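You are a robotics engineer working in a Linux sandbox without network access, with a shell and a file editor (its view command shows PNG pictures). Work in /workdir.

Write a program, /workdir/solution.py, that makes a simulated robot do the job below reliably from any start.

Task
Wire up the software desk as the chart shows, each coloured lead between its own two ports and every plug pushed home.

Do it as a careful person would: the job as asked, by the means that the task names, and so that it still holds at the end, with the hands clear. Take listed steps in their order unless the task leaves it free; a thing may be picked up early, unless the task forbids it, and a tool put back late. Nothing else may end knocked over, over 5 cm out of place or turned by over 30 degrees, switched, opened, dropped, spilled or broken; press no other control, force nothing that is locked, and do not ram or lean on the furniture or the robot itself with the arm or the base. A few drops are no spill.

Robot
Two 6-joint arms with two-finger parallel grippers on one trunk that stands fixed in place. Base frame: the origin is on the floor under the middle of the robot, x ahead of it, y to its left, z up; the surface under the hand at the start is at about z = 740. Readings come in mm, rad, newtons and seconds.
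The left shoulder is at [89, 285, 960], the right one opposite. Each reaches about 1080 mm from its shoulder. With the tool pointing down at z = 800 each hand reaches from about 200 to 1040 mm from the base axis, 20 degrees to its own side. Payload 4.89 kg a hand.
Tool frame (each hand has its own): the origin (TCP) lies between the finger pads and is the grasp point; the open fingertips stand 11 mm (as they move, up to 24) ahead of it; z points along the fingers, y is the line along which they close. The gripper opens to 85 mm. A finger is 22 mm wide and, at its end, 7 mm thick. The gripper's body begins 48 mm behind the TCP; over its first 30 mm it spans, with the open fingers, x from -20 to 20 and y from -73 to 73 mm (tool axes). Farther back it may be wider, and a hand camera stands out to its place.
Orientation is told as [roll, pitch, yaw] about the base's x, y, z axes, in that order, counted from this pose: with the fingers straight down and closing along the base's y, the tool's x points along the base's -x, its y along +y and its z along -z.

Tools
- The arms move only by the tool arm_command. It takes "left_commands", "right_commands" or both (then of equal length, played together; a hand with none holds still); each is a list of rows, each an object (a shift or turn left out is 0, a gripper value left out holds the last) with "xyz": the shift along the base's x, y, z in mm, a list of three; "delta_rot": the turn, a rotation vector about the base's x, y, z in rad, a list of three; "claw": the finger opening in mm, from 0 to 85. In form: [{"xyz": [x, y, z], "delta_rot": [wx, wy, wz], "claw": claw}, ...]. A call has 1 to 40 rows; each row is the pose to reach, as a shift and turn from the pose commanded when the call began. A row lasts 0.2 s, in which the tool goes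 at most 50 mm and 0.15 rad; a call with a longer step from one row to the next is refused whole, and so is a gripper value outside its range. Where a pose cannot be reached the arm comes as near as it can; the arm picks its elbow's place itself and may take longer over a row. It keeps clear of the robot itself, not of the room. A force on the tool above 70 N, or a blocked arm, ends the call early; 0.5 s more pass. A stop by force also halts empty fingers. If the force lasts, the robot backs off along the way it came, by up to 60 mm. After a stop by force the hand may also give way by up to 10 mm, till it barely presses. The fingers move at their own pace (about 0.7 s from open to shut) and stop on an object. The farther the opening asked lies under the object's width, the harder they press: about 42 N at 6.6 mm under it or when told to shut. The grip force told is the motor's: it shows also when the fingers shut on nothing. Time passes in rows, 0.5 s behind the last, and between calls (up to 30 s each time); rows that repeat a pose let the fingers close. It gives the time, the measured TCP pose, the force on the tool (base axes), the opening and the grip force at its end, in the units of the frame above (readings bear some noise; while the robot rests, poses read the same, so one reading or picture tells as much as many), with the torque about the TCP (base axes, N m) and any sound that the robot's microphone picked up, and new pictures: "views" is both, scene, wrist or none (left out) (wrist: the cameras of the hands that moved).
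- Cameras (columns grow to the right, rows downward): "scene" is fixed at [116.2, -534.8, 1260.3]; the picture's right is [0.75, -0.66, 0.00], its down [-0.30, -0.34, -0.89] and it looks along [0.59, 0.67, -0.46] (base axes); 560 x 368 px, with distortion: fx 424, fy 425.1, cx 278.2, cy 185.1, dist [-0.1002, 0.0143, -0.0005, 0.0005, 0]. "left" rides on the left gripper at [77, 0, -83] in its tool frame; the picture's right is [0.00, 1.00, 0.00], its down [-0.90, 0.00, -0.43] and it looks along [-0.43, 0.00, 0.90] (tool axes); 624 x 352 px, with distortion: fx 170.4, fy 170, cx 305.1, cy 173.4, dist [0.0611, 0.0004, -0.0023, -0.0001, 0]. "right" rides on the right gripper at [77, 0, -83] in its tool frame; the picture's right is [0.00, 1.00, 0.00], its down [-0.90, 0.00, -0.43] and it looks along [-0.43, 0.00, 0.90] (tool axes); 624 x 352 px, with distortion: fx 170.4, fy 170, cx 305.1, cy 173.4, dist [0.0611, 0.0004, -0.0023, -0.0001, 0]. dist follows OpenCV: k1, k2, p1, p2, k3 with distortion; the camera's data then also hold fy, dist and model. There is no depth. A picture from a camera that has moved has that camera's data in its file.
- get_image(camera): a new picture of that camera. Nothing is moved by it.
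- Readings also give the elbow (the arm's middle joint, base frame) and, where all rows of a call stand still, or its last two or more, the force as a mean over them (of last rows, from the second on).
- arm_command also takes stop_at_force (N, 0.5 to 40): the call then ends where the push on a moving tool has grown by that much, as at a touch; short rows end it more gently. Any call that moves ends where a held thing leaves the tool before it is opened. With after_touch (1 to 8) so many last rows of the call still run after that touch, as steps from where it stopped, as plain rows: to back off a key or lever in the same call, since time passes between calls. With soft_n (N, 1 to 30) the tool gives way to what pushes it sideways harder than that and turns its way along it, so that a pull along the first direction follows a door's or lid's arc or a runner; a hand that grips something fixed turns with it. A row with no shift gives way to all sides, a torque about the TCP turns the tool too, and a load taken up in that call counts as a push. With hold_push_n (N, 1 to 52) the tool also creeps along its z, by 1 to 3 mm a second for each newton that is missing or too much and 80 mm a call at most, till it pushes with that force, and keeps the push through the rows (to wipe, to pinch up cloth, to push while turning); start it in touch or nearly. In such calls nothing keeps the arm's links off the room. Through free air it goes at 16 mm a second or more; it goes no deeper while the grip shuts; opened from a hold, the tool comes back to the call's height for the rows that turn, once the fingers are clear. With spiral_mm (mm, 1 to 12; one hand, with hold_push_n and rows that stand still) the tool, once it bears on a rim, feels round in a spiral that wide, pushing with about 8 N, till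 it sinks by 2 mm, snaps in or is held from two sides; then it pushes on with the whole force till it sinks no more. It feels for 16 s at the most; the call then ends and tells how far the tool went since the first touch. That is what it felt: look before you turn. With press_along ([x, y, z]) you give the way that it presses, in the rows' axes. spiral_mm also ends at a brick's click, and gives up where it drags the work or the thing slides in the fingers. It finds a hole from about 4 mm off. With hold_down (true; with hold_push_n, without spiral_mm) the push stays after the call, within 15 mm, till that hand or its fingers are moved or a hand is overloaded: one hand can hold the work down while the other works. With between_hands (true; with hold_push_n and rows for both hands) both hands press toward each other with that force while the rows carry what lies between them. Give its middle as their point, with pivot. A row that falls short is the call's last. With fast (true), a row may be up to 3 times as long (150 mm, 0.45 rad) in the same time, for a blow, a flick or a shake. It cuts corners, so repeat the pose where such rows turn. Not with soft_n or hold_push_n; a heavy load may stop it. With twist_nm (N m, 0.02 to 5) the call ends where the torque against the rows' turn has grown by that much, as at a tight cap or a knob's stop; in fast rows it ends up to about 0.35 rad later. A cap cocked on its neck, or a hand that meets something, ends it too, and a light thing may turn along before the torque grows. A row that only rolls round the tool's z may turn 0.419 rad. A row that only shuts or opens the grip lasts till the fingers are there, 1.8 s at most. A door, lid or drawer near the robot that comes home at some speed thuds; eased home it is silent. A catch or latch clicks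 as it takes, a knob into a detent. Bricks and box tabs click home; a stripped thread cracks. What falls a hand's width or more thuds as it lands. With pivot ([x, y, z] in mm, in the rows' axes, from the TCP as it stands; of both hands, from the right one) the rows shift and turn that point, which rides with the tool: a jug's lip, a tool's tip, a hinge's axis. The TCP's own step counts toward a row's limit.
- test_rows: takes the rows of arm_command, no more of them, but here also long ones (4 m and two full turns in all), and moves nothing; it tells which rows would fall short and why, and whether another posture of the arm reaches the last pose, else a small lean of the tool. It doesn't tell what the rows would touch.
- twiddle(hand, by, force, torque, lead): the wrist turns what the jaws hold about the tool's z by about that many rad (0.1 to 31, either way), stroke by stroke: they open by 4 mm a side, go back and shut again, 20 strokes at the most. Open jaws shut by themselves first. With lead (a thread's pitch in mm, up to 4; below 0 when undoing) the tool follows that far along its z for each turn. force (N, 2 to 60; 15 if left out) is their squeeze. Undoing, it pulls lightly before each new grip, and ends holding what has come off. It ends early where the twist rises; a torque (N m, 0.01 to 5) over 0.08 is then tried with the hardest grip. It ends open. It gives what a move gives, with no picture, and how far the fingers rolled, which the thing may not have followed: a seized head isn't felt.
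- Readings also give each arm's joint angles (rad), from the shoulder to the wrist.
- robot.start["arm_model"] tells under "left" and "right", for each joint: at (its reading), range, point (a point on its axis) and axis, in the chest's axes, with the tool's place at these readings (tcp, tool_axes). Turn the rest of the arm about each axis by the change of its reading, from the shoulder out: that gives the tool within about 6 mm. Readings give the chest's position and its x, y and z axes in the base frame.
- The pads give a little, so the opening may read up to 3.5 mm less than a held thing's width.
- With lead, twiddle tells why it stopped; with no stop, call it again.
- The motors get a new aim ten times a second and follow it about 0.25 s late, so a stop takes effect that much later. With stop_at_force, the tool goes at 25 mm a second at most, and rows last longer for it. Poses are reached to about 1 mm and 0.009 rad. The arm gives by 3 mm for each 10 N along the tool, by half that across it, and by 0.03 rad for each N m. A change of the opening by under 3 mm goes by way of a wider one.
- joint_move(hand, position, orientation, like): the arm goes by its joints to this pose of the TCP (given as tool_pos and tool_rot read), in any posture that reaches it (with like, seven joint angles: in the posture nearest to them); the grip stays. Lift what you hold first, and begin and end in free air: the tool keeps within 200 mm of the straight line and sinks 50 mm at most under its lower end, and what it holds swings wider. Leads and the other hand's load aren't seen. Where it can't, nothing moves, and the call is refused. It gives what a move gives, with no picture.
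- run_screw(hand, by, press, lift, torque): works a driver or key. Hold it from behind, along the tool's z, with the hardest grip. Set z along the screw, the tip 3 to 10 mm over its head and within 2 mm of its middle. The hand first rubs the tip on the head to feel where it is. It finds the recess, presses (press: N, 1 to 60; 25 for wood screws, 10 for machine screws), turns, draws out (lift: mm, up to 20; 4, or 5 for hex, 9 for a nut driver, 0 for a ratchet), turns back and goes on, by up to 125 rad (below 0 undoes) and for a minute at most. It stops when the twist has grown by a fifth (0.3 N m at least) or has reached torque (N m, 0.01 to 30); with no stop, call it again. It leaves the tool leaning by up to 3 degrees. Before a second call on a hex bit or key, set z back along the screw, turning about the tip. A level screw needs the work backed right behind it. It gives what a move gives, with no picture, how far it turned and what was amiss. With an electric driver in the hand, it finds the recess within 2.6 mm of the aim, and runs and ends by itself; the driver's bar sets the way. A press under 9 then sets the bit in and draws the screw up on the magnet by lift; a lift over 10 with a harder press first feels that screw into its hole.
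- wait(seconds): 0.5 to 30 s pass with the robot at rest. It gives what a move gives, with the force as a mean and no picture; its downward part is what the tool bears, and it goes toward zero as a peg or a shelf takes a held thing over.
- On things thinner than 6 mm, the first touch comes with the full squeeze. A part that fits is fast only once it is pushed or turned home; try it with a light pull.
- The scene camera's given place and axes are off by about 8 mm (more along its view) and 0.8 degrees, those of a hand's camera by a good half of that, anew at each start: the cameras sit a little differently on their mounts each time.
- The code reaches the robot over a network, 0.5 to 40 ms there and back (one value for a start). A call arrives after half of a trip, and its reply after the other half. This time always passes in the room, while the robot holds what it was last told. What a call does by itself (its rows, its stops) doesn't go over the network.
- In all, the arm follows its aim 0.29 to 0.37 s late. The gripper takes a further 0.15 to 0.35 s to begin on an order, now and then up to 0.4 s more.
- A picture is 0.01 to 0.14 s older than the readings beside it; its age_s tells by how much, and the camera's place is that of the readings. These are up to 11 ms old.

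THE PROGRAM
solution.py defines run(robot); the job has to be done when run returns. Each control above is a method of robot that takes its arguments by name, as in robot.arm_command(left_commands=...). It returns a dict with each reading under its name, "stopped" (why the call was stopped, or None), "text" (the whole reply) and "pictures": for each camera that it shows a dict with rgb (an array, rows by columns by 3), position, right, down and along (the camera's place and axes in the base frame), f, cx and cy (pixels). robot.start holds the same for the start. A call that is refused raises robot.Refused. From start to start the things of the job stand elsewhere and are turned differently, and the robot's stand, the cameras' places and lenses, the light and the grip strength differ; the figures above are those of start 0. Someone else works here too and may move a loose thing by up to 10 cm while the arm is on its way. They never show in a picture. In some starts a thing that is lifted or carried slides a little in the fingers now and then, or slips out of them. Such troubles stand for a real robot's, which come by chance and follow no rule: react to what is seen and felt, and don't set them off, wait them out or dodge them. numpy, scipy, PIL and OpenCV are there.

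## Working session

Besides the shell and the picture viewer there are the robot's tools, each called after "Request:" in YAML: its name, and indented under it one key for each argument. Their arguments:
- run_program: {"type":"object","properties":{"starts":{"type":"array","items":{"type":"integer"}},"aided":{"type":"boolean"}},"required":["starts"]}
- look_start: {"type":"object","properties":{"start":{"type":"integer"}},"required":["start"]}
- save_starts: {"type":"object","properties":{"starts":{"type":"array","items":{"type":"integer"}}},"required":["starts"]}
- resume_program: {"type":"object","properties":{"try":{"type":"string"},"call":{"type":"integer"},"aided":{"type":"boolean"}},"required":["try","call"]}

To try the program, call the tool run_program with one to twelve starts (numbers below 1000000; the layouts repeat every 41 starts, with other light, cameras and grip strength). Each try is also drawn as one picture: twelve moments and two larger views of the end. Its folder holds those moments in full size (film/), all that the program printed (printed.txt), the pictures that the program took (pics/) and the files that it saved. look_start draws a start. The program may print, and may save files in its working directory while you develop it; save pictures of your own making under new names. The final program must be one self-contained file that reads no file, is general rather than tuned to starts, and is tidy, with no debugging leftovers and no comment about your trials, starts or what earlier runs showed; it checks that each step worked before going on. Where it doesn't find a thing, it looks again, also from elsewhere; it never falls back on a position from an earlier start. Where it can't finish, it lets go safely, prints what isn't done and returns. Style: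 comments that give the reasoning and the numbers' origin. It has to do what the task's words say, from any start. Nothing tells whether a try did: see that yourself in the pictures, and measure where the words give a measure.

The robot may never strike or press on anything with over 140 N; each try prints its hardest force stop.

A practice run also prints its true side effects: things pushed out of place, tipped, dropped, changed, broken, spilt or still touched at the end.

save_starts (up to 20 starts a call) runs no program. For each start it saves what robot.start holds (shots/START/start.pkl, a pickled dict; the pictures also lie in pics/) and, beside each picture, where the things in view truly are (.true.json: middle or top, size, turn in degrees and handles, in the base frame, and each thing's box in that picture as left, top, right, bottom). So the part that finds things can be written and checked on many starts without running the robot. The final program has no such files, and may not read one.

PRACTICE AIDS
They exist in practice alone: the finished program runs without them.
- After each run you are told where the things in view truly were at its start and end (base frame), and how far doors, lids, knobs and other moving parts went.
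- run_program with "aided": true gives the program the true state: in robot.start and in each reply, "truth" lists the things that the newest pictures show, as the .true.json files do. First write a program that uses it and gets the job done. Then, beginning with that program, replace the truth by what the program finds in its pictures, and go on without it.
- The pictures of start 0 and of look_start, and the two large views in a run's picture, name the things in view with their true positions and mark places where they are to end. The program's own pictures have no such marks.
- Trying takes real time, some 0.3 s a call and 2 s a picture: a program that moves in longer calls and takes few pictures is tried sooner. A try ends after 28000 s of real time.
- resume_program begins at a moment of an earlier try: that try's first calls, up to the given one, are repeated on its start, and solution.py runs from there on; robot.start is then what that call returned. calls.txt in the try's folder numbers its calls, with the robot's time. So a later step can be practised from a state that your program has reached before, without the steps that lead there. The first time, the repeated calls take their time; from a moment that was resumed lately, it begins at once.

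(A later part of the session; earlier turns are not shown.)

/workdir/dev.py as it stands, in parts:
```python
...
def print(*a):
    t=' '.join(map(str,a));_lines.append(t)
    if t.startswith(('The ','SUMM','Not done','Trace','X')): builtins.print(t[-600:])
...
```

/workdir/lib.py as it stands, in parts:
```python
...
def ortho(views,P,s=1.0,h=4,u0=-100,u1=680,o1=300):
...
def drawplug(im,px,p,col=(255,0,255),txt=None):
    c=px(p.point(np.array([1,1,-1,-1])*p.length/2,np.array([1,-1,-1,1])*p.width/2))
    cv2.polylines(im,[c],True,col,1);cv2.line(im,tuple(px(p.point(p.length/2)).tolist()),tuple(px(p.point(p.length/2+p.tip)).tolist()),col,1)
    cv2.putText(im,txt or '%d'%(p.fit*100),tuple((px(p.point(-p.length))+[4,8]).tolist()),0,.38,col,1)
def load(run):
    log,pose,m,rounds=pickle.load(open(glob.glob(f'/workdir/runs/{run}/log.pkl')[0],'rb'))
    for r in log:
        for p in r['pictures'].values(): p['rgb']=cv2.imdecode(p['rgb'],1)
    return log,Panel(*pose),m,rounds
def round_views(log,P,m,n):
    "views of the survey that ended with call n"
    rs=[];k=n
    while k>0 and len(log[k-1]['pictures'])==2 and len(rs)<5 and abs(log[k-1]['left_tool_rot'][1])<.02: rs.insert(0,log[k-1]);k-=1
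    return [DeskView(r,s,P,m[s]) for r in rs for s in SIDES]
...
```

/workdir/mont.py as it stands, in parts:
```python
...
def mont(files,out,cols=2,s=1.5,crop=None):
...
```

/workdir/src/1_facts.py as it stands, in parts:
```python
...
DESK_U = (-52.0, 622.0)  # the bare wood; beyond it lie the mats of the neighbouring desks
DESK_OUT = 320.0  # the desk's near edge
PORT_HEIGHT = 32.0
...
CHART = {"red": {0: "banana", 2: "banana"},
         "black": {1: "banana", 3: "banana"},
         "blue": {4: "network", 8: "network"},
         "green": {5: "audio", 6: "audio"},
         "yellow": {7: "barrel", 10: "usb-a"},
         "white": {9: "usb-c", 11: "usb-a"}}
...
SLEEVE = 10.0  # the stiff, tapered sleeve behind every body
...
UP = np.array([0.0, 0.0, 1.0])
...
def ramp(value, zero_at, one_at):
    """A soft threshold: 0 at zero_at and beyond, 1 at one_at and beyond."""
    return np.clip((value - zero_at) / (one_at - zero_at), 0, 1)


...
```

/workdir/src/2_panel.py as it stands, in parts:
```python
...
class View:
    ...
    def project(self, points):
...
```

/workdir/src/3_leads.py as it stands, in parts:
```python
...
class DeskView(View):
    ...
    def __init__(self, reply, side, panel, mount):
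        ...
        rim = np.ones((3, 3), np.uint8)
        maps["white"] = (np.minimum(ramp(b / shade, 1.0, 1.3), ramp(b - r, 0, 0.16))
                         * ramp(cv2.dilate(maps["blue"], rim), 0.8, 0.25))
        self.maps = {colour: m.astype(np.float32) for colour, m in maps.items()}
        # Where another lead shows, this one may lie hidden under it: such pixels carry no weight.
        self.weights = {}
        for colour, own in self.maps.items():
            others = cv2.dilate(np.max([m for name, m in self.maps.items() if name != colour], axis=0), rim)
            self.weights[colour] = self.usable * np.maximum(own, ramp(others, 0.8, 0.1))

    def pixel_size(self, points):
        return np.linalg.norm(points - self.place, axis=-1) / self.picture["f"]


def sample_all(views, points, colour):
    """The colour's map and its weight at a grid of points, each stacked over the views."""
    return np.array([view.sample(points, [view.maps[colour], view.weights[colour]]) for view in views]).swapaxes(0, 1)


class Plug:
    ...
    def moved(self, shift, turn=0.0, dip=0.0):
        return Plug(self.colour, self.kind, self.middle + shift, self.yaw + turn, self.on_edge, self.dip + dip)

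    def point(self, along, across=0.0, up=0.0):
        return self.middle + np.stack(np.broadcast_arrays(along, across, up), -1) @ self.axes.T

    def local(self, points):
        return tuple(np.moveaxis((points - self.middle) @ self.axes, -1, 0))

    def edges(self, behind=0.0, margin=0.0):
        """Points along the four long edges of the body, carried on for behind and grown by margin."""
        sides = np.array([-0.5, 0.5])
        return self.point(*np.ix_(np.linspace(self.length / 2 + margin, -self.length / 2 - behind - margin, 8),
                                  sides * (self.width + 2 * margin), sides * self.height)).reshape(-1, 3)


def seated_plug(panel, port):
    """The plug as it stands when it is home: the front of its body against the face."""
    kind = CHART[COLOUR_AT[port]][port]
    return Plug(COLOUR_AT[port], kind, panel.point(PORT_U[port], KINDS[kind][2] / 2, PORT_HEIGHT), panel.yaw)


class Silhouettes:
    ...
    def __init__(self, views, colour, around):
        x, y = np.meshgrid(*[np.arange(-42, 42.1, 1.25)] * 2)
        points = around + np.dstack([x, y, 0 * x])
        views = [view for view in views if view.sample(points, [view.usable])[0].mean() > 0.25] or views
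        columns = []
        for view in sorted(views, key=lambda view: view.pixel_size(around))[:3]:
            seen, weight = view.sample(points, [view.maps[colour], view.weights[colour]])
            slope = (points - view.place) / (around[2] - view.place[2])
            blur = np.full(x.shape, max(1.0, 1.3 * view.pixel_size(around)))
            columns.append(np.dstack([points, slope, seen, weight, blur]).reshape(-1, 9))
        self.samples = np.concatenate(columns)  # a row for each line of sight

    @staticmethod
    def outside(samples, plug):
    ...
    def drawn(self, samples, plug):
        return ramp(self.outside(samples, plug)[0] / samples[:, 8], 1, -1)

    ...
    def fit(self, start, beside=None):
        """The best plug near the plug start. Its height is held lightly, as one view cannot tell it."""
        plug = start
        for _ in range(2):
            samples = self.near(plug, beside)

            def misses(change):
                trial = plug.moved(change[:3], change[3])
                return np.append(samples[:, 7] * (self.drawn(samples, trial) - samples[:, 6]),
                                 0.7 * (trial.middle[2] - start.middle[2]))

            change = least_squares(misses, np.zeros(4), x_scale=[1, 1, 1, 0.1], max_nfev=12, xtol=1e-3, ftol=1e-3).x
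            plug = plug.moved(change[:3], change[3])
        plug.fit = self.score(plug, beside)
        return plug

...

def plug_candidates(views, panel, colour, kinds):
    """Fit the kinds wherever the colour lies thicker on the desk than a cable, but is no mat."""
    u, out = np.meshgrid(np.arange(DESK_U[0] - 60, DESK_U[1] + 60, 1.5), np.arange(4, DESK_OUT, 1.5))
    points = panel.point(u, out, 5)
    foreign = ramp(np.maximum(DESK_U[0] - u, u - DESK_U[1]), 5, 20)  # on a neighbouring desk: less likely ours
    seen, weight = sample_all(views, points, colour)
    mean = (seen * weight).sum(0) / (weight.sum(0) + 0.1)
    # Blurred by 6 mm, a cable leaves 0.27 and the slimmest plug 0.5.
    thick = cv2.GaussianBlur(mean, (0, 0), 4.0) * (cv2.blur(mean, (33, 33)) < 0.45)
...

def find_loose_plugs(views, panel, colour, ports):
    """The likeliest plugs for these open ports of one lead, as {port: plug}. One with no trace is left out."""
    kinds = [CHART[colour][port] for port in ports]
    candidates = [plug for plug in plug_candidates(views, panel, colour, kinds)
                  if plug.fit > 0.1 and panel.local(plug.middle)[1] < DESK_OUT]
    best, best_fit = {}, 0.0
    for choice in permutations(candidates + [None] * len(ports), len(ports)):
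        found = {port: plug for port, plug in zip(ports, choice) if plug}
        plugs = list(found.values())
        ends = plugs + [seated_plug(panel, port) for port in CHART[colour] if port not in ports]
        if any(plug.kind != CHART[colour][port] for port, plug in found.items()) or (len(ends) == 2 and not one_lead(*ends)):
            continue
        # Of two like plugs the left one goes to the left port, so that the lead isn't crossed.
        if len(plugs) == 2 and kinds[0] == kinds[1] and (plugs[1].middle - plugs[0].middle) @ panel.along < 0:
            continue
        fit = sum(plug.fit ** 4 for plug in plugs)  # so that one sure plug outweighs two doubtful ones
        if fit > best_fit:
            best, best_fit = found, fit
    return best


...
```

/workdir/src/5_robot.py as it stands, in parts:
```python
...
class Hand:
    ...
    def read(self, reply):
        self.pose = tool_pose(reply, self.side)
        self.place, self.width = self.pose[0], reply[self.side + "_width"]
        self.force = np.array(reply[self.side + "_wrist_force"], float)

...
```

```bash
cd /workdir && cat lib.py t13.py t10.py films.py tr.sh cs.sh; ls runs | tail -5; ls runs/016*
```

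```text
import glob,pickle,time,sys,json
for f in sorted(glob.glob('/workdir/src/[1-6]*.py')): exec(compile(open(f).read(),f,'exec'))
from mont import mont
BGR={'red':(0,0,255),'green':(0,200,0),'blue':(255,80,0),'yellow':(0,220,255),'white':(255,255,255),'black':(0,0,0)}
def ortho(views,P,s=1.0,h=4,u0=-100,u1=680,o1=300):
    u,o=np.meshgrid(np.arange(u0,u1,1/s),np.arange(-10,o1,1/s));X=P.point(u,o,h)
    out=np.zeros(u.shape+(3,),np.uint8);best=np.full(u.shape,1e9)
    for v in views:
        im,=v.sample(X,[v.rgb],cv2.INTER_CUBIC)
        d=np.linalg.norm(X-v.place,axis=-1)+1000*~v.shows(X)
        m=d<best;out[m]=im[m][:,::-1];best[m]=d[m]
    def px(p):
        a,b,_=P.local(np.asarray(p));return np.int32(np.round(np.stack([(a-u0)*s,(b+10)*s],-1)))
    return out,px
def drawplug(im,px,p,col=(255,0,255),txt=None):
    c=px(p.point(np.array([1,1,-1,-1])*p.length/2,np.array([1,-1,-1,1])*p.width/2))
    cv2.polylines(im,[c],True,col,1);cv2.line(im,tuple(px(p.point(p.length/2)).tolist()),tuple(px(p.point(p.length/2+p.tip)).tolist()),col,1)
    cv2.putText(im,txt or '%d'%(p.fit*100),tuple((px(p.point(-p.length))+[4,8]).tolist()),0,.38,col,1)
def load(run):
    log,pose,m,rounds=pickle.load(open(glob.glob(f'/workdir/runs/{run}/log.pkl')[0],'rb'))
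    for r in log:
        for p in r['pictures'].values(): p['rgb']=cv2.imdecode(p['rgb'],1)
    return log,Panel(*pose),m,rounds
def round_views(log,P,m,n):
    "views of the survey that ended with call n"
    rs=[];k=n
    while k>0 and len(log[k-1]['pictures'])==2 and len(rs)<5 and abs(log[k-1]['left_tool_rot'][1])<.02: rs.insert(0,log[k-1]);k-=1
    return [DeskView(r,s,P,m[s]) for r in rs for s in SIDES]
def state(run,i):
    log,P,m,rounds=load(run);seated=rounds[i][1]
    vs=round_views(log,P,m,rounds[i][0]);loose={}
    for c in CHART:
        ports=[k for k in CHART[c] if k not in seated]
        if ports: loose.update(find_loose_plugs(vs,P,c,ports))
    return Obstacles(P,seated,loose,find_cables(vs,P)),vs,P
class FakeHand:
    def __init__(s,side): s.side=side
def fakejob(P,ob):
    j=Job.__new__(Job);j.panel=P;j.hands=[FakeHand(s) for s in SIDES];j.placed=set(ob.seated);j.latched=set(ob.seated)
    j.tries=dict.fromkeys(COLOUR_AT,0);j.misses=dict.fromkeys(COLOUR_AT,0);j.touched=[];return j
def plans(run,i,ks=None):
    ob,vs,P=state(run,i);j=fakejob(P,ob)
    for k,p in ob.loose.items():
        if ks and k not in ks: continue
        c,h,st=j.plan(ob,k);print(run,i,k,p.colour,np.round(P.local(p.middle)),round(np.degrees(p.yaw)),'fit %.2f cost %.1f'%(p.fit,c),st and st.func.__name__)
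    return ob,vs,P,j
exec(open('lib.py').read())
from multiprocessing import Pool
rows=pickle.load(open('v/rows.pkl','rb'))
def fitdip(S,start,P,mode):
    plug=start
    for _ in range(2):
        samples=S.near(plug)
        def make(c):
            t=plug.moved(c[:3],c[3],c[4])
            return t
        def misses(c):
            t=make(c)
            low=min(t.point(t.length/2,0,-t.height/2)[2],t.point(t.length/2+t.tip,0,-1.8)[2],t.point(-t.length/2,0,-t.height/2)[2])-P.desk_z
            return np.append(samples[:,7]*(S.drawn(samples,t)-samples[:,6]),[mode*low,t.dip/0.3])
        c=least_squares(misses,np.zeros(5),x_scale=[1,1,1,.1,.1],max_nfev=15,xtol=1e-3,ftol=1e-3).x
        plug=make(c)
    plug.fit=S.score(plug);return plug
def work(run):
    log,P,m,rounds=load(run);out=[];cache={};seen=set()
    for r_,i,k,kind,mid,yaw,t in rows:
        if r_!=run: continue
        key=(k,tuple(t['centre']))
        if key in seen and t['tilt']>84: continue
        seen.add(key)
        if i not in cache: cache={i:round_views(log,P,m,rounds[i][0])}
        p=Plug(COLOUR_AT[k],kind,mid,yaw);S=Silhouettes(cache[i],p.colour,p.middle);p=S.fit(p)
        a=fitdip(S,p.moved(0,0,.05),P,0.3);b=fitdip(S,p.moved(0,0,.05),P,2.0)
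        out.append((run,i,k,kind,90-t['tilt'],p.fit,p.middle[2]-P.desk_z-p.height/2,np.degrees(a.dip),a.fit,np.degrees(b.dip),b.fit))
    return out
if __name__=='__main__':
    res=sum(Pool(4).map(work,sorted({r[0] for r in rows})),[]);pickle.dump(res,open('v/res.pkl','wb'))
    for r in res:
        if r[4]>3: print(r[0][4:],*r[1:5],' '.join('%.2f'%x for x in r[5:]))
    for kind in KINDS:
        a=np.array([r[5:] for r in res if r[3]==kind and r[4]<=3 and r[5]>.7])
        if len(a): print(kind,len(a),'lift',np.percentile(a[:,1],[2,50,98]).round(1),'free',np.percentile(a[:,2],[2,50,98]).round(1),'rest',np.percentile(a[:,4],[2,50,98]).round(1),'gain',np.percentile(a[:,5]-a[:,0],[2,50,98]).round(3))
exec(open('lib.py').read())
# cable points (colour by height) round plugs
ims=[]
for run,i,ks in eval(sys.argv[1]):
    log,P,m,rounds=load(run);seated=rounds[i][1]
    vs=round_views(log,P,m,rounds[i][0])
    loose={}
    for c in CHART:
        ports=[k for k in CHART[c] if k not in seated]
        if ports: loose.update(find_loose_plugs(vs,P,c,ports))
    ob=Obstacles(P,seated,loose,find_cables(vs,P))
    for k in ks:
        p=loose[k];u,o,h=P.local(p.middle);S=3.2
        U,O=np.meshgrid(np.arange(380)/S+u-60,np.arange(380)/S+o-60)
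        v=min(vs,key=lambda v:v.pixel_size(p.middle)+9*(not v.shows(p.middle)))
        im=v.sample(P.point(U,O,4),[v.rgb],cv2.INTER_CUBIC)[0][:,:,::-1].copy()
        def px(q):
            a,b,_=P.local(np.asarray(q));return np.int32(np.round(np.stack([(a-u+60)*S,(b-o+60)*S],-1)))
        drawplug(im,px,p)
        for q in ob.cables_near(p):
            col=cv2.applyColorMap(np.uint8([[min(255,(q[2]-P.desk_z)*7)]]),cv2.COLORMAP_JET)[0,0].tolist()
            cv2.circle(im,tuple(px(q).tolist()),2,col,-1)
        side='left' if p.middle[1]+P.port(k)[1]>0 else 'right';t=time.time();g=best_grasp(ob,k,side);t=time.time()-t
        tw=best_tow(ob,k,side,[])
        if tw[1]: cv2.arrowedLine(im,tuple(px(tw[1][0]).tolist()),tuple(px(tw[2][0]).tolist()),(0,0,0),1)
        cv2.putText(im,'%s r%d p%d c%.1f t%.1f'%(run[4:],i,k,g.cost,tw[0]),(5,372),0,.5,(0,0,0),1)
        print(run,i,k,np.round(P.local(p.middle)),round(np.degrees(p.yaw)),'fit %.2f back'%p.fit,g.back,'tilt',round(np.degrees(g.tilt)),'gap',g.gap,round(np.degrees(g.swivel)),round(g.opening),None if g.sweep is None else g.sweep.round(),'cost',round(g.cost,1),'%.1fs'%t)
        ims.append(im)
mont(ims,'v/a.png',5,1)
exec(open('lib.py').read())
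# films.py "[(run,[rounds]),...]" scale u0 u1 o1
a=sys.argv;s=float(a[2]);u0,u1,o1=(int(x) for x in a[3:6]) if len(a)>3 else (-80,660,260)
ims=[]
for run,sel in eval(a[1]):
  log,P,m,rounds=load(run)
  for i in sel:
    if i>=len(rounds): break
    n=rounds[i][0];im,px=ortho(round_views(log,P,m,n),P,s,o1=o1,u0=u0,u1=u1)
    cv2.putText(im,'%s r%d'%(run[9:],i%len(rounds)),(5,im.shape[0]-6),0,.5,(255,0,255),1);ims.append(im)
mont(ims,'v/a.png',max(1,int(1900/ims[0].shape[1])),1)
#!/bin/sh
cut -c1-200 runs/$1/dev.txt | grep -v "heard: a snap\|the left tool\|the right tool\|insert #.* True" | sed 's/the force on the tool changed by as much as was asked.*/FORCE/; s/seated \[[0-9, ]*\] //; s/:0\.9[0-9]//g'
#!/bin/sh
# very short trace
./tr.sh $1 | grep -v "take #.* True\|^#\|^panel" | sed 's/ | gap 0.5//; s/sweep None //; s/ (right hand)//; s/ (left hand)//; s/connect //; s/stopped in row/st/' | cut -c1-130
016_start5
016_start6
016_start7
016_start8
016_start9
runs/016_start0:
calls.txt
dev.txt
film
film.png
log.pkl
pics
printed.txt
solution.py

runs/016_start1:
calls.txt
dev.txt
film
film.png
log.pkl
pics
printed.txt
solution.py

runs/016_start10:
calls.txt
dev.txt
film
film.png
log.pkl
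pics
printed.txt
solution.py

runs/016_start11:
calls.txt
dev.txt
film
film.png
log.pkl
pics
printed.txt
solution.py

runs/016_start12:
calls.txt
dev.txt
film
film.png
log.pkl
pics
printed.txt
solution.py

runs/016_start16:
calls.txt
dev.txt
film
film.png
log.pkl
pics
printed.txt
solution.py

runs/016_start2:
calls.txt
dev.txt
film
film.png
log.pkl
pics
printed.txt
solution.py

runs/016_start5:
calls.txt
dev.txt
film
film.png
log.pkl
pics
printed.txt
solution.py

runs/016_start6:
calls.txt
dev.txt
film
film.png
log.pkl
pics
printed.txt
solution.py

runs/016_start7:
calls.txt
dev.txt
film
film.png
log.pkl
pics
printed.txt
solution.py

runs/016_start8:
calls.txt
dev.txt
film
film.png
log.pkl
pics
printed.txt
solution.py

runs/016_start9:
calls.txt
dev.txt
film
film.png
log.pkl
pics
printed.txt
solution.py
```

```bash
cd /workdir && for s in 1 10 11 12; do echo "== $s"; ./cs.sh 016_start$s | head -70; done; python films.py "[('016_start%d'%s,[0]) for s in (0,1,2,5,6,7,8,9,10,11,12,16)]" 0.85
```

```text
== 1
  1 black left (-2,34,5) yaw -21 back 19.5 tilt 15 sw 0 open 20 cost 0.6
  0 red left (168,33,5) yaw -12 back 19.5 tilt 10 sw 0 open 20 cost 0.6
  2 red left (209,43,5) yaw -35 back 19.5 tilt 15 sw 0 open 20 cost 0.6
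  7 yellow right (519,150,5) yaw -16 back 22.5 tilt 15 sw 0 open 20 cost 3.1
  11 white right (489,71,6) yaw -38 back 16.5 tilt 10 sw 0 open 26 cost 1.1
  10 yellow right (562,150,6) yaw -74 back 16.5 tilt 10 sw 0 open 26 cost 3.1
     #90 st 7: FORCE
  9 white right (473,18,5) yaw 3 back 19.5 tilt 10 sw 0 open 22 cost 2.3
  6 green right (276,108,4) yaw -2 back 16.5 tilt 15 sw 0 open 19 cost 1.6
  5 green left (219,90,4) yaw 34 back 16.5 tilt 15 sw 0 open 19 cost 1.2
  8 blue right (369,132,6) yaw 31 | gap 4.4 sweep [-6. 10.] back 16.5 tilt 10 sw 0 open 24 cost 14.0
  4 blue left (307,137,6) yaw 55 | gap 4.4 sweep [-3. 17.] back 16.5 tilt 10 sw 0 open 24 cost 14.5
Not done: black to tester -.
SUMMARY seated 11 tries {} tows 0 pops 0 clock 662 real 1067 cpu 151
== 10
  2 red left (155,98,5) yaw -19 back 19.5 tilt 10 sw 0 open 20 cost 0.5
  3 black left (44,60,4) yaw -3 back 19.5 tilt 10 sw 0 open 20 cost 0.5
  1 black left (2,56,4) yaw 26 back 19.5 tilt 10 sw 0 open 20 cost 0.5
  8 blue right (351,87,5) yaw 1 back 16.5 tilt 15 sw 0 open 24 cost 1.0
  7 yellow right (507,44,5) yaw -4 back 19.5 tilt 15 sw 0 open 20 cost 1.0
  6 green right (246,128,3) yaw 7 back 16.5 tilt 15 sw 0 open 19 cost 1.1
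  5 green left (194,123,5) yaw 49 back 16.5 tilt 15 sw 0 open 19 cost 1.2
  10 yellow right (548,43,3) yaw -33 back 16.5 tilt 10 sw 0 open 26 cost 4.8
  4 blue left (308,84,5) yaw 26 | gap 4.4 sweep [-2. 28.] back 16.5 tilt 10 sw 0 open 24 cost 14.8
     #173 st 10: FORCE
     #179 st 11: FORCE
     #186 st 12: FORCE
  PART 11 (443,123,24) None
  11 white right (460,117,5) yaw 12 back 25.5 tilt 15 sw 0 open 22 cost 8.0
  9 white right (416,93,4) yaw 39 back 16.5 tilt 10 sw 0 open 22 cost 12.1
     #215 st 7: FORCE
Not done: red to supply +.
SUMMARY seated 11 tries {11: 2} tows 1 pops 0 clock 755 real 1312 cpu 205
== 11
  0 red left (82,50,5) yaw -12 back 19.5 tilt 10 sw 0 open 20 cost 0.5
  2 red left (126,61,5) yaw -6 back 19.5 tilt 10 sw 0 open 20 cost 0.5
  8 blue right (397,68,4) yaw 12 back 16.5 tilt 15 sw 0 open 24 cost 1.0
  6 green left (232,86,4) yaw -2 back 16.5 tilt 15 sw 0 open 19 cost 1.1
  5 green left (190,81,4) yaw 26 back 16.5 tilt 15 sw 0 open 19 cost 1.2
  10 yellow right (495,39,4) yaw 24 back 19.5 tilt 10 sw 0 open 26 cost 1.2
     #110 st 10: FORCE
     #116 st 10: FORCE
     #122 st 10: FORCE
  PART 3 (-6,131,24) None
  1 black left (-21,145,4) yaw 26 back 19.5 tilt 10 sw 0 open 20 cost 1.8
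  3 black left (-31,101,8) yaw 74 back 19.5 tilt 15 sw 0 open 20 cost 0.5
    insert #164 False past home [-21.4   0.6   0.2] w 10.1
The black plug for tester -: it did not snap home.
  4 blue left (353,76,5) yaw 12 back 16.5 tilt 21 sw 0 open 24 cost 0.9
  11 white right (459,169,5) yaw -34 back 16.5 tilt 10 sw 0 open 26 cost 1.1
  7 yellow right (455,57,5) yaw 23 back 19.5 tilt 15 sw 0 open 20 cost 1.0
  9 white right (421,127,4) yaw 55 back 22.5 tilt 10 sw 0 open 22 cost 2.8
  3 black left (-33,102,11) yaw 57 back 22.5 tilt 15 sw 0 open 20 cost 0.7
The black plug for tester -: the fingers closed on 12.2 mm.
  TOW 3 (49,143,24) (16,216,31) None
  3 black left (-28,188,6) yaw -67 back 19.5 tilt 10 sw 0 open 20 cost 0.5
    insert #275 False past home [-20.2   1.7  -0.2] w 10.2
The black plug for tester -: it did not snap home.
Not done: black to tester -.
SUMMARY seated 11 tries {3: 5} tows 2 pops 0 clock 998 real 1571 cpu 252
== 12
  8 blue right (358,124,5) yaw -33 back 16.5 tilt 15 sw 0 open 24 cost 1.0
  7 yellow right (538,32,5) yaw -10 back 19.5 tilt 15 sw 0 open 20 cost 1.1
  10 yellow right (578,38,5) yaw -36 back 19.5 tilt 15 sw 0 open 26 cost 1.8
  0 red left (193,60,5) yaw -5 back 19.5 tilt 10 sw 0 open 20 cost 0.5
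  2 red left (241,45,5) yaw -26 back 19.5 tilt 10 sw 0 open 20 cost 0.5
  1 black left (140,207,4) yaw 18 back 22.5 tilt 15 sw 0 open 20 cost 2.6
  3 black left (163,147,4) yaw -47 back 19.5 tilt 10 sw 0 open 20 cost 0.5
  4 blue left (323,95,5) yaw -34 | gap 4.4 back 16.5 tilt 10 sw 0 open 24 cost 6.0
  11 white right (480,150,6) yaw -20 sweep [8. 9.] back 19.5 tilt 10 sw 0 open 26 cost 7.9
  9 white right (426,118,4) yaw 47 EDGE| gap 0.5 sweep [-9.  8.] back 16.5 tilt 10 sw 0 open 22 cost 7.1
  5 green right (180,102,4) yaw 19 back 19.5 tilt 10 sw 0 open 19 cost 1.5
  6 green right (188,69,6) yaw 50 back 16.5 tilt 10 sw 0 open 15 cost 14.3
    insert #221 False past home [-18.2  -0.    0.5] w 9.4
The green plug for speaker LINE: it did not snap home.
  6 green right (177,117,9) yaw 80 back 16.5 tilt 15 sw 0 open 19 cost 1.6
    insert #246 False past home [-16.6  -1.    2.5] w 9.4
The green plug for speaker LINE: it did not snap home.
  TOW 6 (277,127,24) (282,207,31) None
  6 green right (191,198,8) yaw 118 back 16.5 tilt 15 sw 0 open 19 cost 1.2
The green plug for speaker LINE: the fingers closed on 10.7 mm.
  6 green right (191,198,8) yaw 118 back 16.5 tilt 15 sw 0 open 19 cost 1.2
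The green plug for speaker LINE: the fingers closed on 10.4 mm.
  TOW 6 (246,179,24) (271,204,31) None
  6 green right (202,207,7) yaw 118 back 16.5 tilt 15 sw 0 open 19 cost 1.2
The green plug for speaker LINE: the fingers closed on 10.8 mm.
  6 green right (202,207,8) yaw 118 back 16.5 tilt 15 sw 0 open 19 cost 1.2
The green plug for speaker LINE: the fingers closed on 10.4 mm.
  TOW 6 (269,186,24) (291,159,31) None
  6 green right (227,191,7) yaw 126 back 16.5 tilt 15 sw 0 open 19 cost 1.2
The green plug for speaker LINE: the fingers closed on 10.3 mm.
  6 green right (227,191,8) yaw 126 back 16.5 tilt 15 sw 0 open 19 cost 1.2
The green plug for speaker LINE: the fingers closed on 10.4 mm.
  TOW 6 (294,153,24) (324,228,31) None
Not done: green to speaker LINE.
SUMMARY seated 11 tries {6: 12} tows 4 pops 0 clock 1258 real 1804 cpu 239
```

View /workdir/v/a.png

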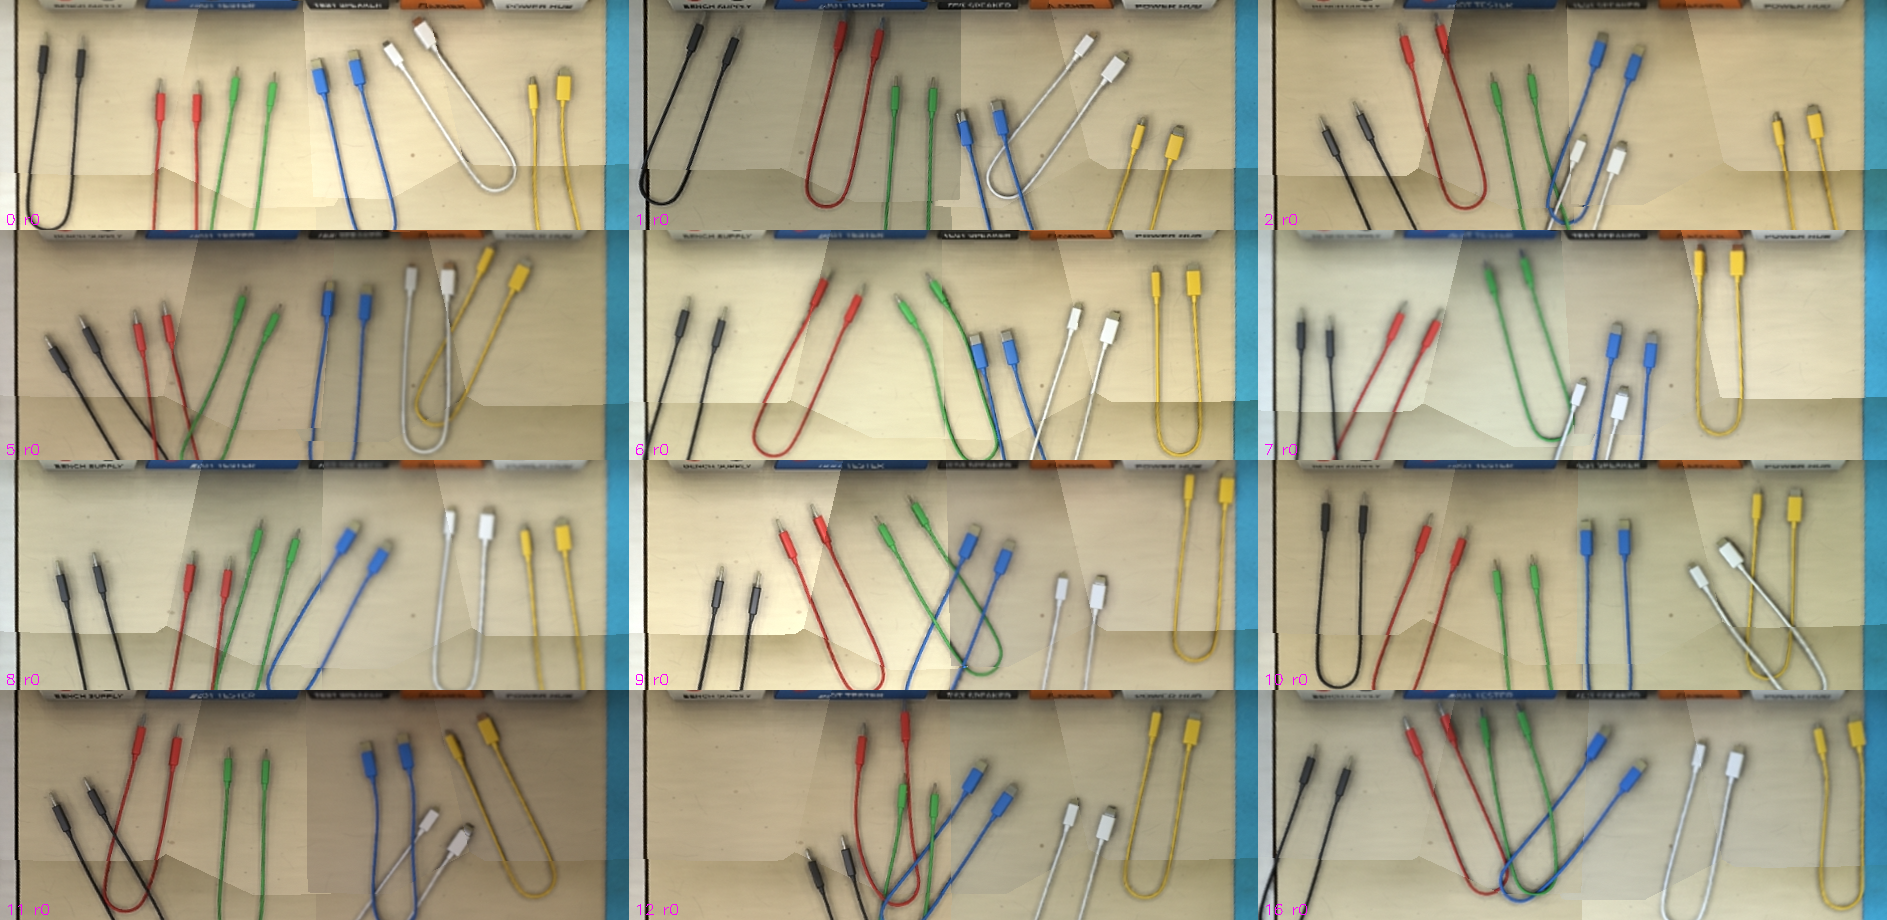

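```bash
cd /workdir && cp -r src old/src_016b && python - <<'EOF'
import re
def sub(path, a, b, n=1):
    s=open(path).read()
    assert s.count(a)>=1, (path,a)
    assert n!=1 or s.count(a)==1, (path,a,s.count(a))
    open(path,'w').write(s.replace(a,b))
F,L,P,R,J=['src/1_facts.py','src/3_leads.py','src/4_plan.py','src/5_robot.py','src/6_job.py']
sub(F,'''DESK_OUT = 320.0''','''GROOVE_U = (-68.0, -55.0)  # the dark gap to the desk on the left
DESK_OUT = 320.0''')
# --- leads
sub(L,'''            self.weights[colour] = self.usable * np.maximum(own, ramp(others, 0.8, 0.1))

''','''            self.weights[colour] = self.usable * np.maximum(own, ramp(others, 0.8, 0.1))
        self.weights["black"][(u > GROOVE_U[0]) & (u < GROOVE_U[1])] = 0

    def blank(self, plug):
        """Take a seated plug out of its colour's map, so that it isn't mistaken for the lead's other end."""
        outline = cv2.convexHull(np.int32(self.project(plug.edges(behind=SLEEVE / 2, margin=1.5)).round()))
        for images in (self.maps, self.weights):
            cv2.fillConvexPoly(images[plug.colour], outline, 0)

''')
sub(L,'''    def edges(self, behind''','''    def lowest(self):
        """The height of what it rests on: an end of the body, or the tip of 3.6 mm."""
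        along = np.array([-0.5, 0.5, 0.5]) * self.length + (0, 0, self.tip)
        return self.point(along, 0, -np.array([self.height, self.height, 3.6]) / 2)[:, 2].min()

    def edges(self, behind''')
sub(L,'''        self.samples = np.concatenate(columns)  # a row for each line of sight
''','''        self.samples = np.concatenate(columns)  # a row for each line of sight
        self.dip_spread = 0.3 if len(columns) > 1 else 0.01  # one view cannot tell a dip
''')
sub(L,'''        """The best plug near the plug start. Its height is held lightly, as one view cannot tell it."""''',
'''        """The best plug near the plug start, whose height and dip are held lightly."""''')
sub(L,'''                trial = plug.moved(change[:3], change[3])
                return np.append(samples[:, 7] * (self.drawn(samples, trial) - samples[:, 6]),
                                 0.7 * (trial.middle[2] - start.middle[2]))

            change = least_squares(misses, np.zeros(4), x_scale=[1, 1, 1, 0.1], max_nfev=12, xtol=1e-3, ftol=1e-3).x
            plug = plug.moved(change[:3], change[3])
''','''                trial = plug.moved(change[:3], *change[3:])
                priors = 0.7 * (trial.lowest() - start.lowest()), (trial.dip - start.dip) / self.dip_spread
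                return np.append(samples[:, 7] * (self.drawn(samples, trial) - samples[:, 6]), priors)

            fit = least_squares(misses, np.zeros(5), x_scale=[1, 1, 1, 0.1, 0.1], max_nfev=15, xtol=1e-3, ftol=1e-3)
            plug = plug.moved(fit.x[:3], *fit.x[3:])
''')
sub(L,'''def plug_candidates(''','''def resting(panel, plug):
    """The plug without the noise in its lift off the desk (2 mm) and in its dip (4 degrees)."""
    rested = plug.moved(0, 0, -plug.dip * ramp(abs(plug.dip), 0.1, 0.06))
    lift = rested.lowest() - panel.desk_z
    rested = rested.moved(-lift * UP * (lift < 2))
    rested.fit = plug.fit
    return rested


def plug_candidates(''')
sub(L,'''        if len(plugs) == 2 and kinds[0] == kinds[1] and (plugs[1].middle - plugs[0].middle) @ panel.along < 0:
            continue
''','''        if len(plugs) == 2 and kinds[0] == kinds[1] and crossed(*plugs):
            continue
''')
sub(L,'''def find_loose_plugs(''','''def crossed(left, right):
    """Whether the left plug's cable comes from the right of the other's, seen along the way the plugs point."""
    return (left.point(-40) - right.point(-40)) @ (left.left + right.left) < 0


def find_loose_plugs(''')
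sub(L,'''            best, best_fit = found, fit
    return best
''','''            best, best_fit = found, fit
    return {port: resting(panel, plug) for port, plug in best.items()}
''')
EOF
cat > t16.py <<'EOF'
exec(open('lib.py').read())
from multiprocessing import Pool
def state2(run,i,cache={}):
    if run not in cache: cache.clear();cache[run]=load(run)
    log,P,m,rounds=cache[run];seated=rounds[i][1]
    vs=round_views(log,P,m,rounds[i][0]);loose={}
    for v in vs:
        for k in seated: v.blank(seated_plug(P,k))
    for c in CHART:
        ports=[k for k in CHART[c] if k not in seated]
        if ports: loose.update(find_loose_plugs(vs,P,c,ports))
    return loose,vs,P,rounds
if __name__=='__main__':
  ims=[]
  for run,i in eval(sys.argv[1]):
    t=time.time();loose,vs,P,rounds=state2(run,i);t=time.time()-t
    im,px=ortho(vs,P,1.2,o1=260,u0=-90,u1=660)
    for k,p in loose.items(): drawplug(im,px,p)
    print(run,i,'%.1fs'%t,' '.join('%d:(%d,%d,%.1f) y%d d%d f%.2f%s'%(k,*P.local(p.middle),np.degrees(p.yaw),np.degrees(p.dip),p.fit,'E'*p.on_edge) for k,p in loose.items()))
    ims.append(im)
  mont(ims,'v/a.png',2,1)
EOF
python t16.py "[('016_start1',1),('016_start1',2),('016_start1',11),('016_start10',1),('016_start10',3),('016_start10',12),('016_start11',8),('016_start12',13)]"
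```

```text
016_start1 1 24.9s 0:(168,33,5.0) y-12 d0 f0.95 2:(211,43,5.0) y-12 d0 f0.94 3:(44,38,5.0) y18 d0 f0.86 4:(315,146,5.5) y15 d0 f0.95 8:(357,133,5.5) y13 d0 f0.94 5:(232,105,4.5) y-2 d0 f0.89 6:(276,107,4.5) y-3 d0 f0.89 7:(518,149,5.0) y-16 d0 f0.94 10:(560,161,4.0) y-16 d0 f0.94 9:(455,43,5.3) y-37 d0 f0.90 11:(489,71,6.8) y-37 d-1 f0.89
016_start1 2 25.0s 2:(208,42,5.0) y-35 d0 f0.94 3:(45,37,5.0) y18 d0 f0.83 4:(315,146,5.5) y15 d0 f0.95 8:(357,133,5.5) y13 d0 f0.94 5:(232,105,4.5) y-2 d0 f0.89 6:(276,107,4.5) y-2 d0 f0.89 7:(519,149,5.0) y-16 d0 f0.93 10:(560,161,4.0) y-15 d0 f0.94 9:(455,43,3.2) y-37 d0 f0.90 11:(489,71,6.4) y-37 d-1 f0.89
016_start1 11 2.9s 3:(45,36,5.0) y17 d0 f0.75
016_start10 1 23.3s 0:(102,38,5.0) y-13 d0 f0.85 1:(0,58,5.0) y-3 d0 f0.93 3:(43,60,5.0) y-3 d0 f0.85 4:(306,87,5.5) y1 d0 f0.94 8:(350,87,5.5) y1 d0 f0.94 5:(201,133,4.5) y7 d0 f0.94 6:(245,127,4.5) y7 d0 f0.93 7:(506,44,5.0) y-3 d0 f0.93 10:(550,47,4.0) y-1 d0 f0.95 9:(438,127,3.2) y31 d0 f0.89 11:(476,101,4.3) y38 d1 f0.84
016_start10 3 18.8s 0:(102,37,5.0) y-13 d0 f0.86 4:(306,87,5.5) y1 d0 f0.94 8:(350,87,5.5) y1 d0 f0.94 5:(201,133,4.5) y7 d0 f0.94 6:(245,127,4.5) y7 d0 f0.93 7:(507,44,5.0) y-3 d0 f0.94 10:(551,47,4.0) y-2 d0 f0.95 9:(438,127,3.2) y31 d0 f0.89 11:(476,101,4.8) y38 d3 f0.84
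016_start10 12 1.7s 0:(102,37,5.0) y-13 d0 f0.86
016_start11 8 20.0s 3:(-31,100,7.8) y74 d10 f0.88 4:(352,76,5.5) y12 d0 f0.94 7:(455,57,5.0) y23 d0 f0.95 9:(423,143,3.7) y-34 d-2 f0.72 11:(458,169,6.1) y-34 d0 f0.87
016_start12 13 4.1s 6:(193,126,8.2) y86 d13 f0.92
```

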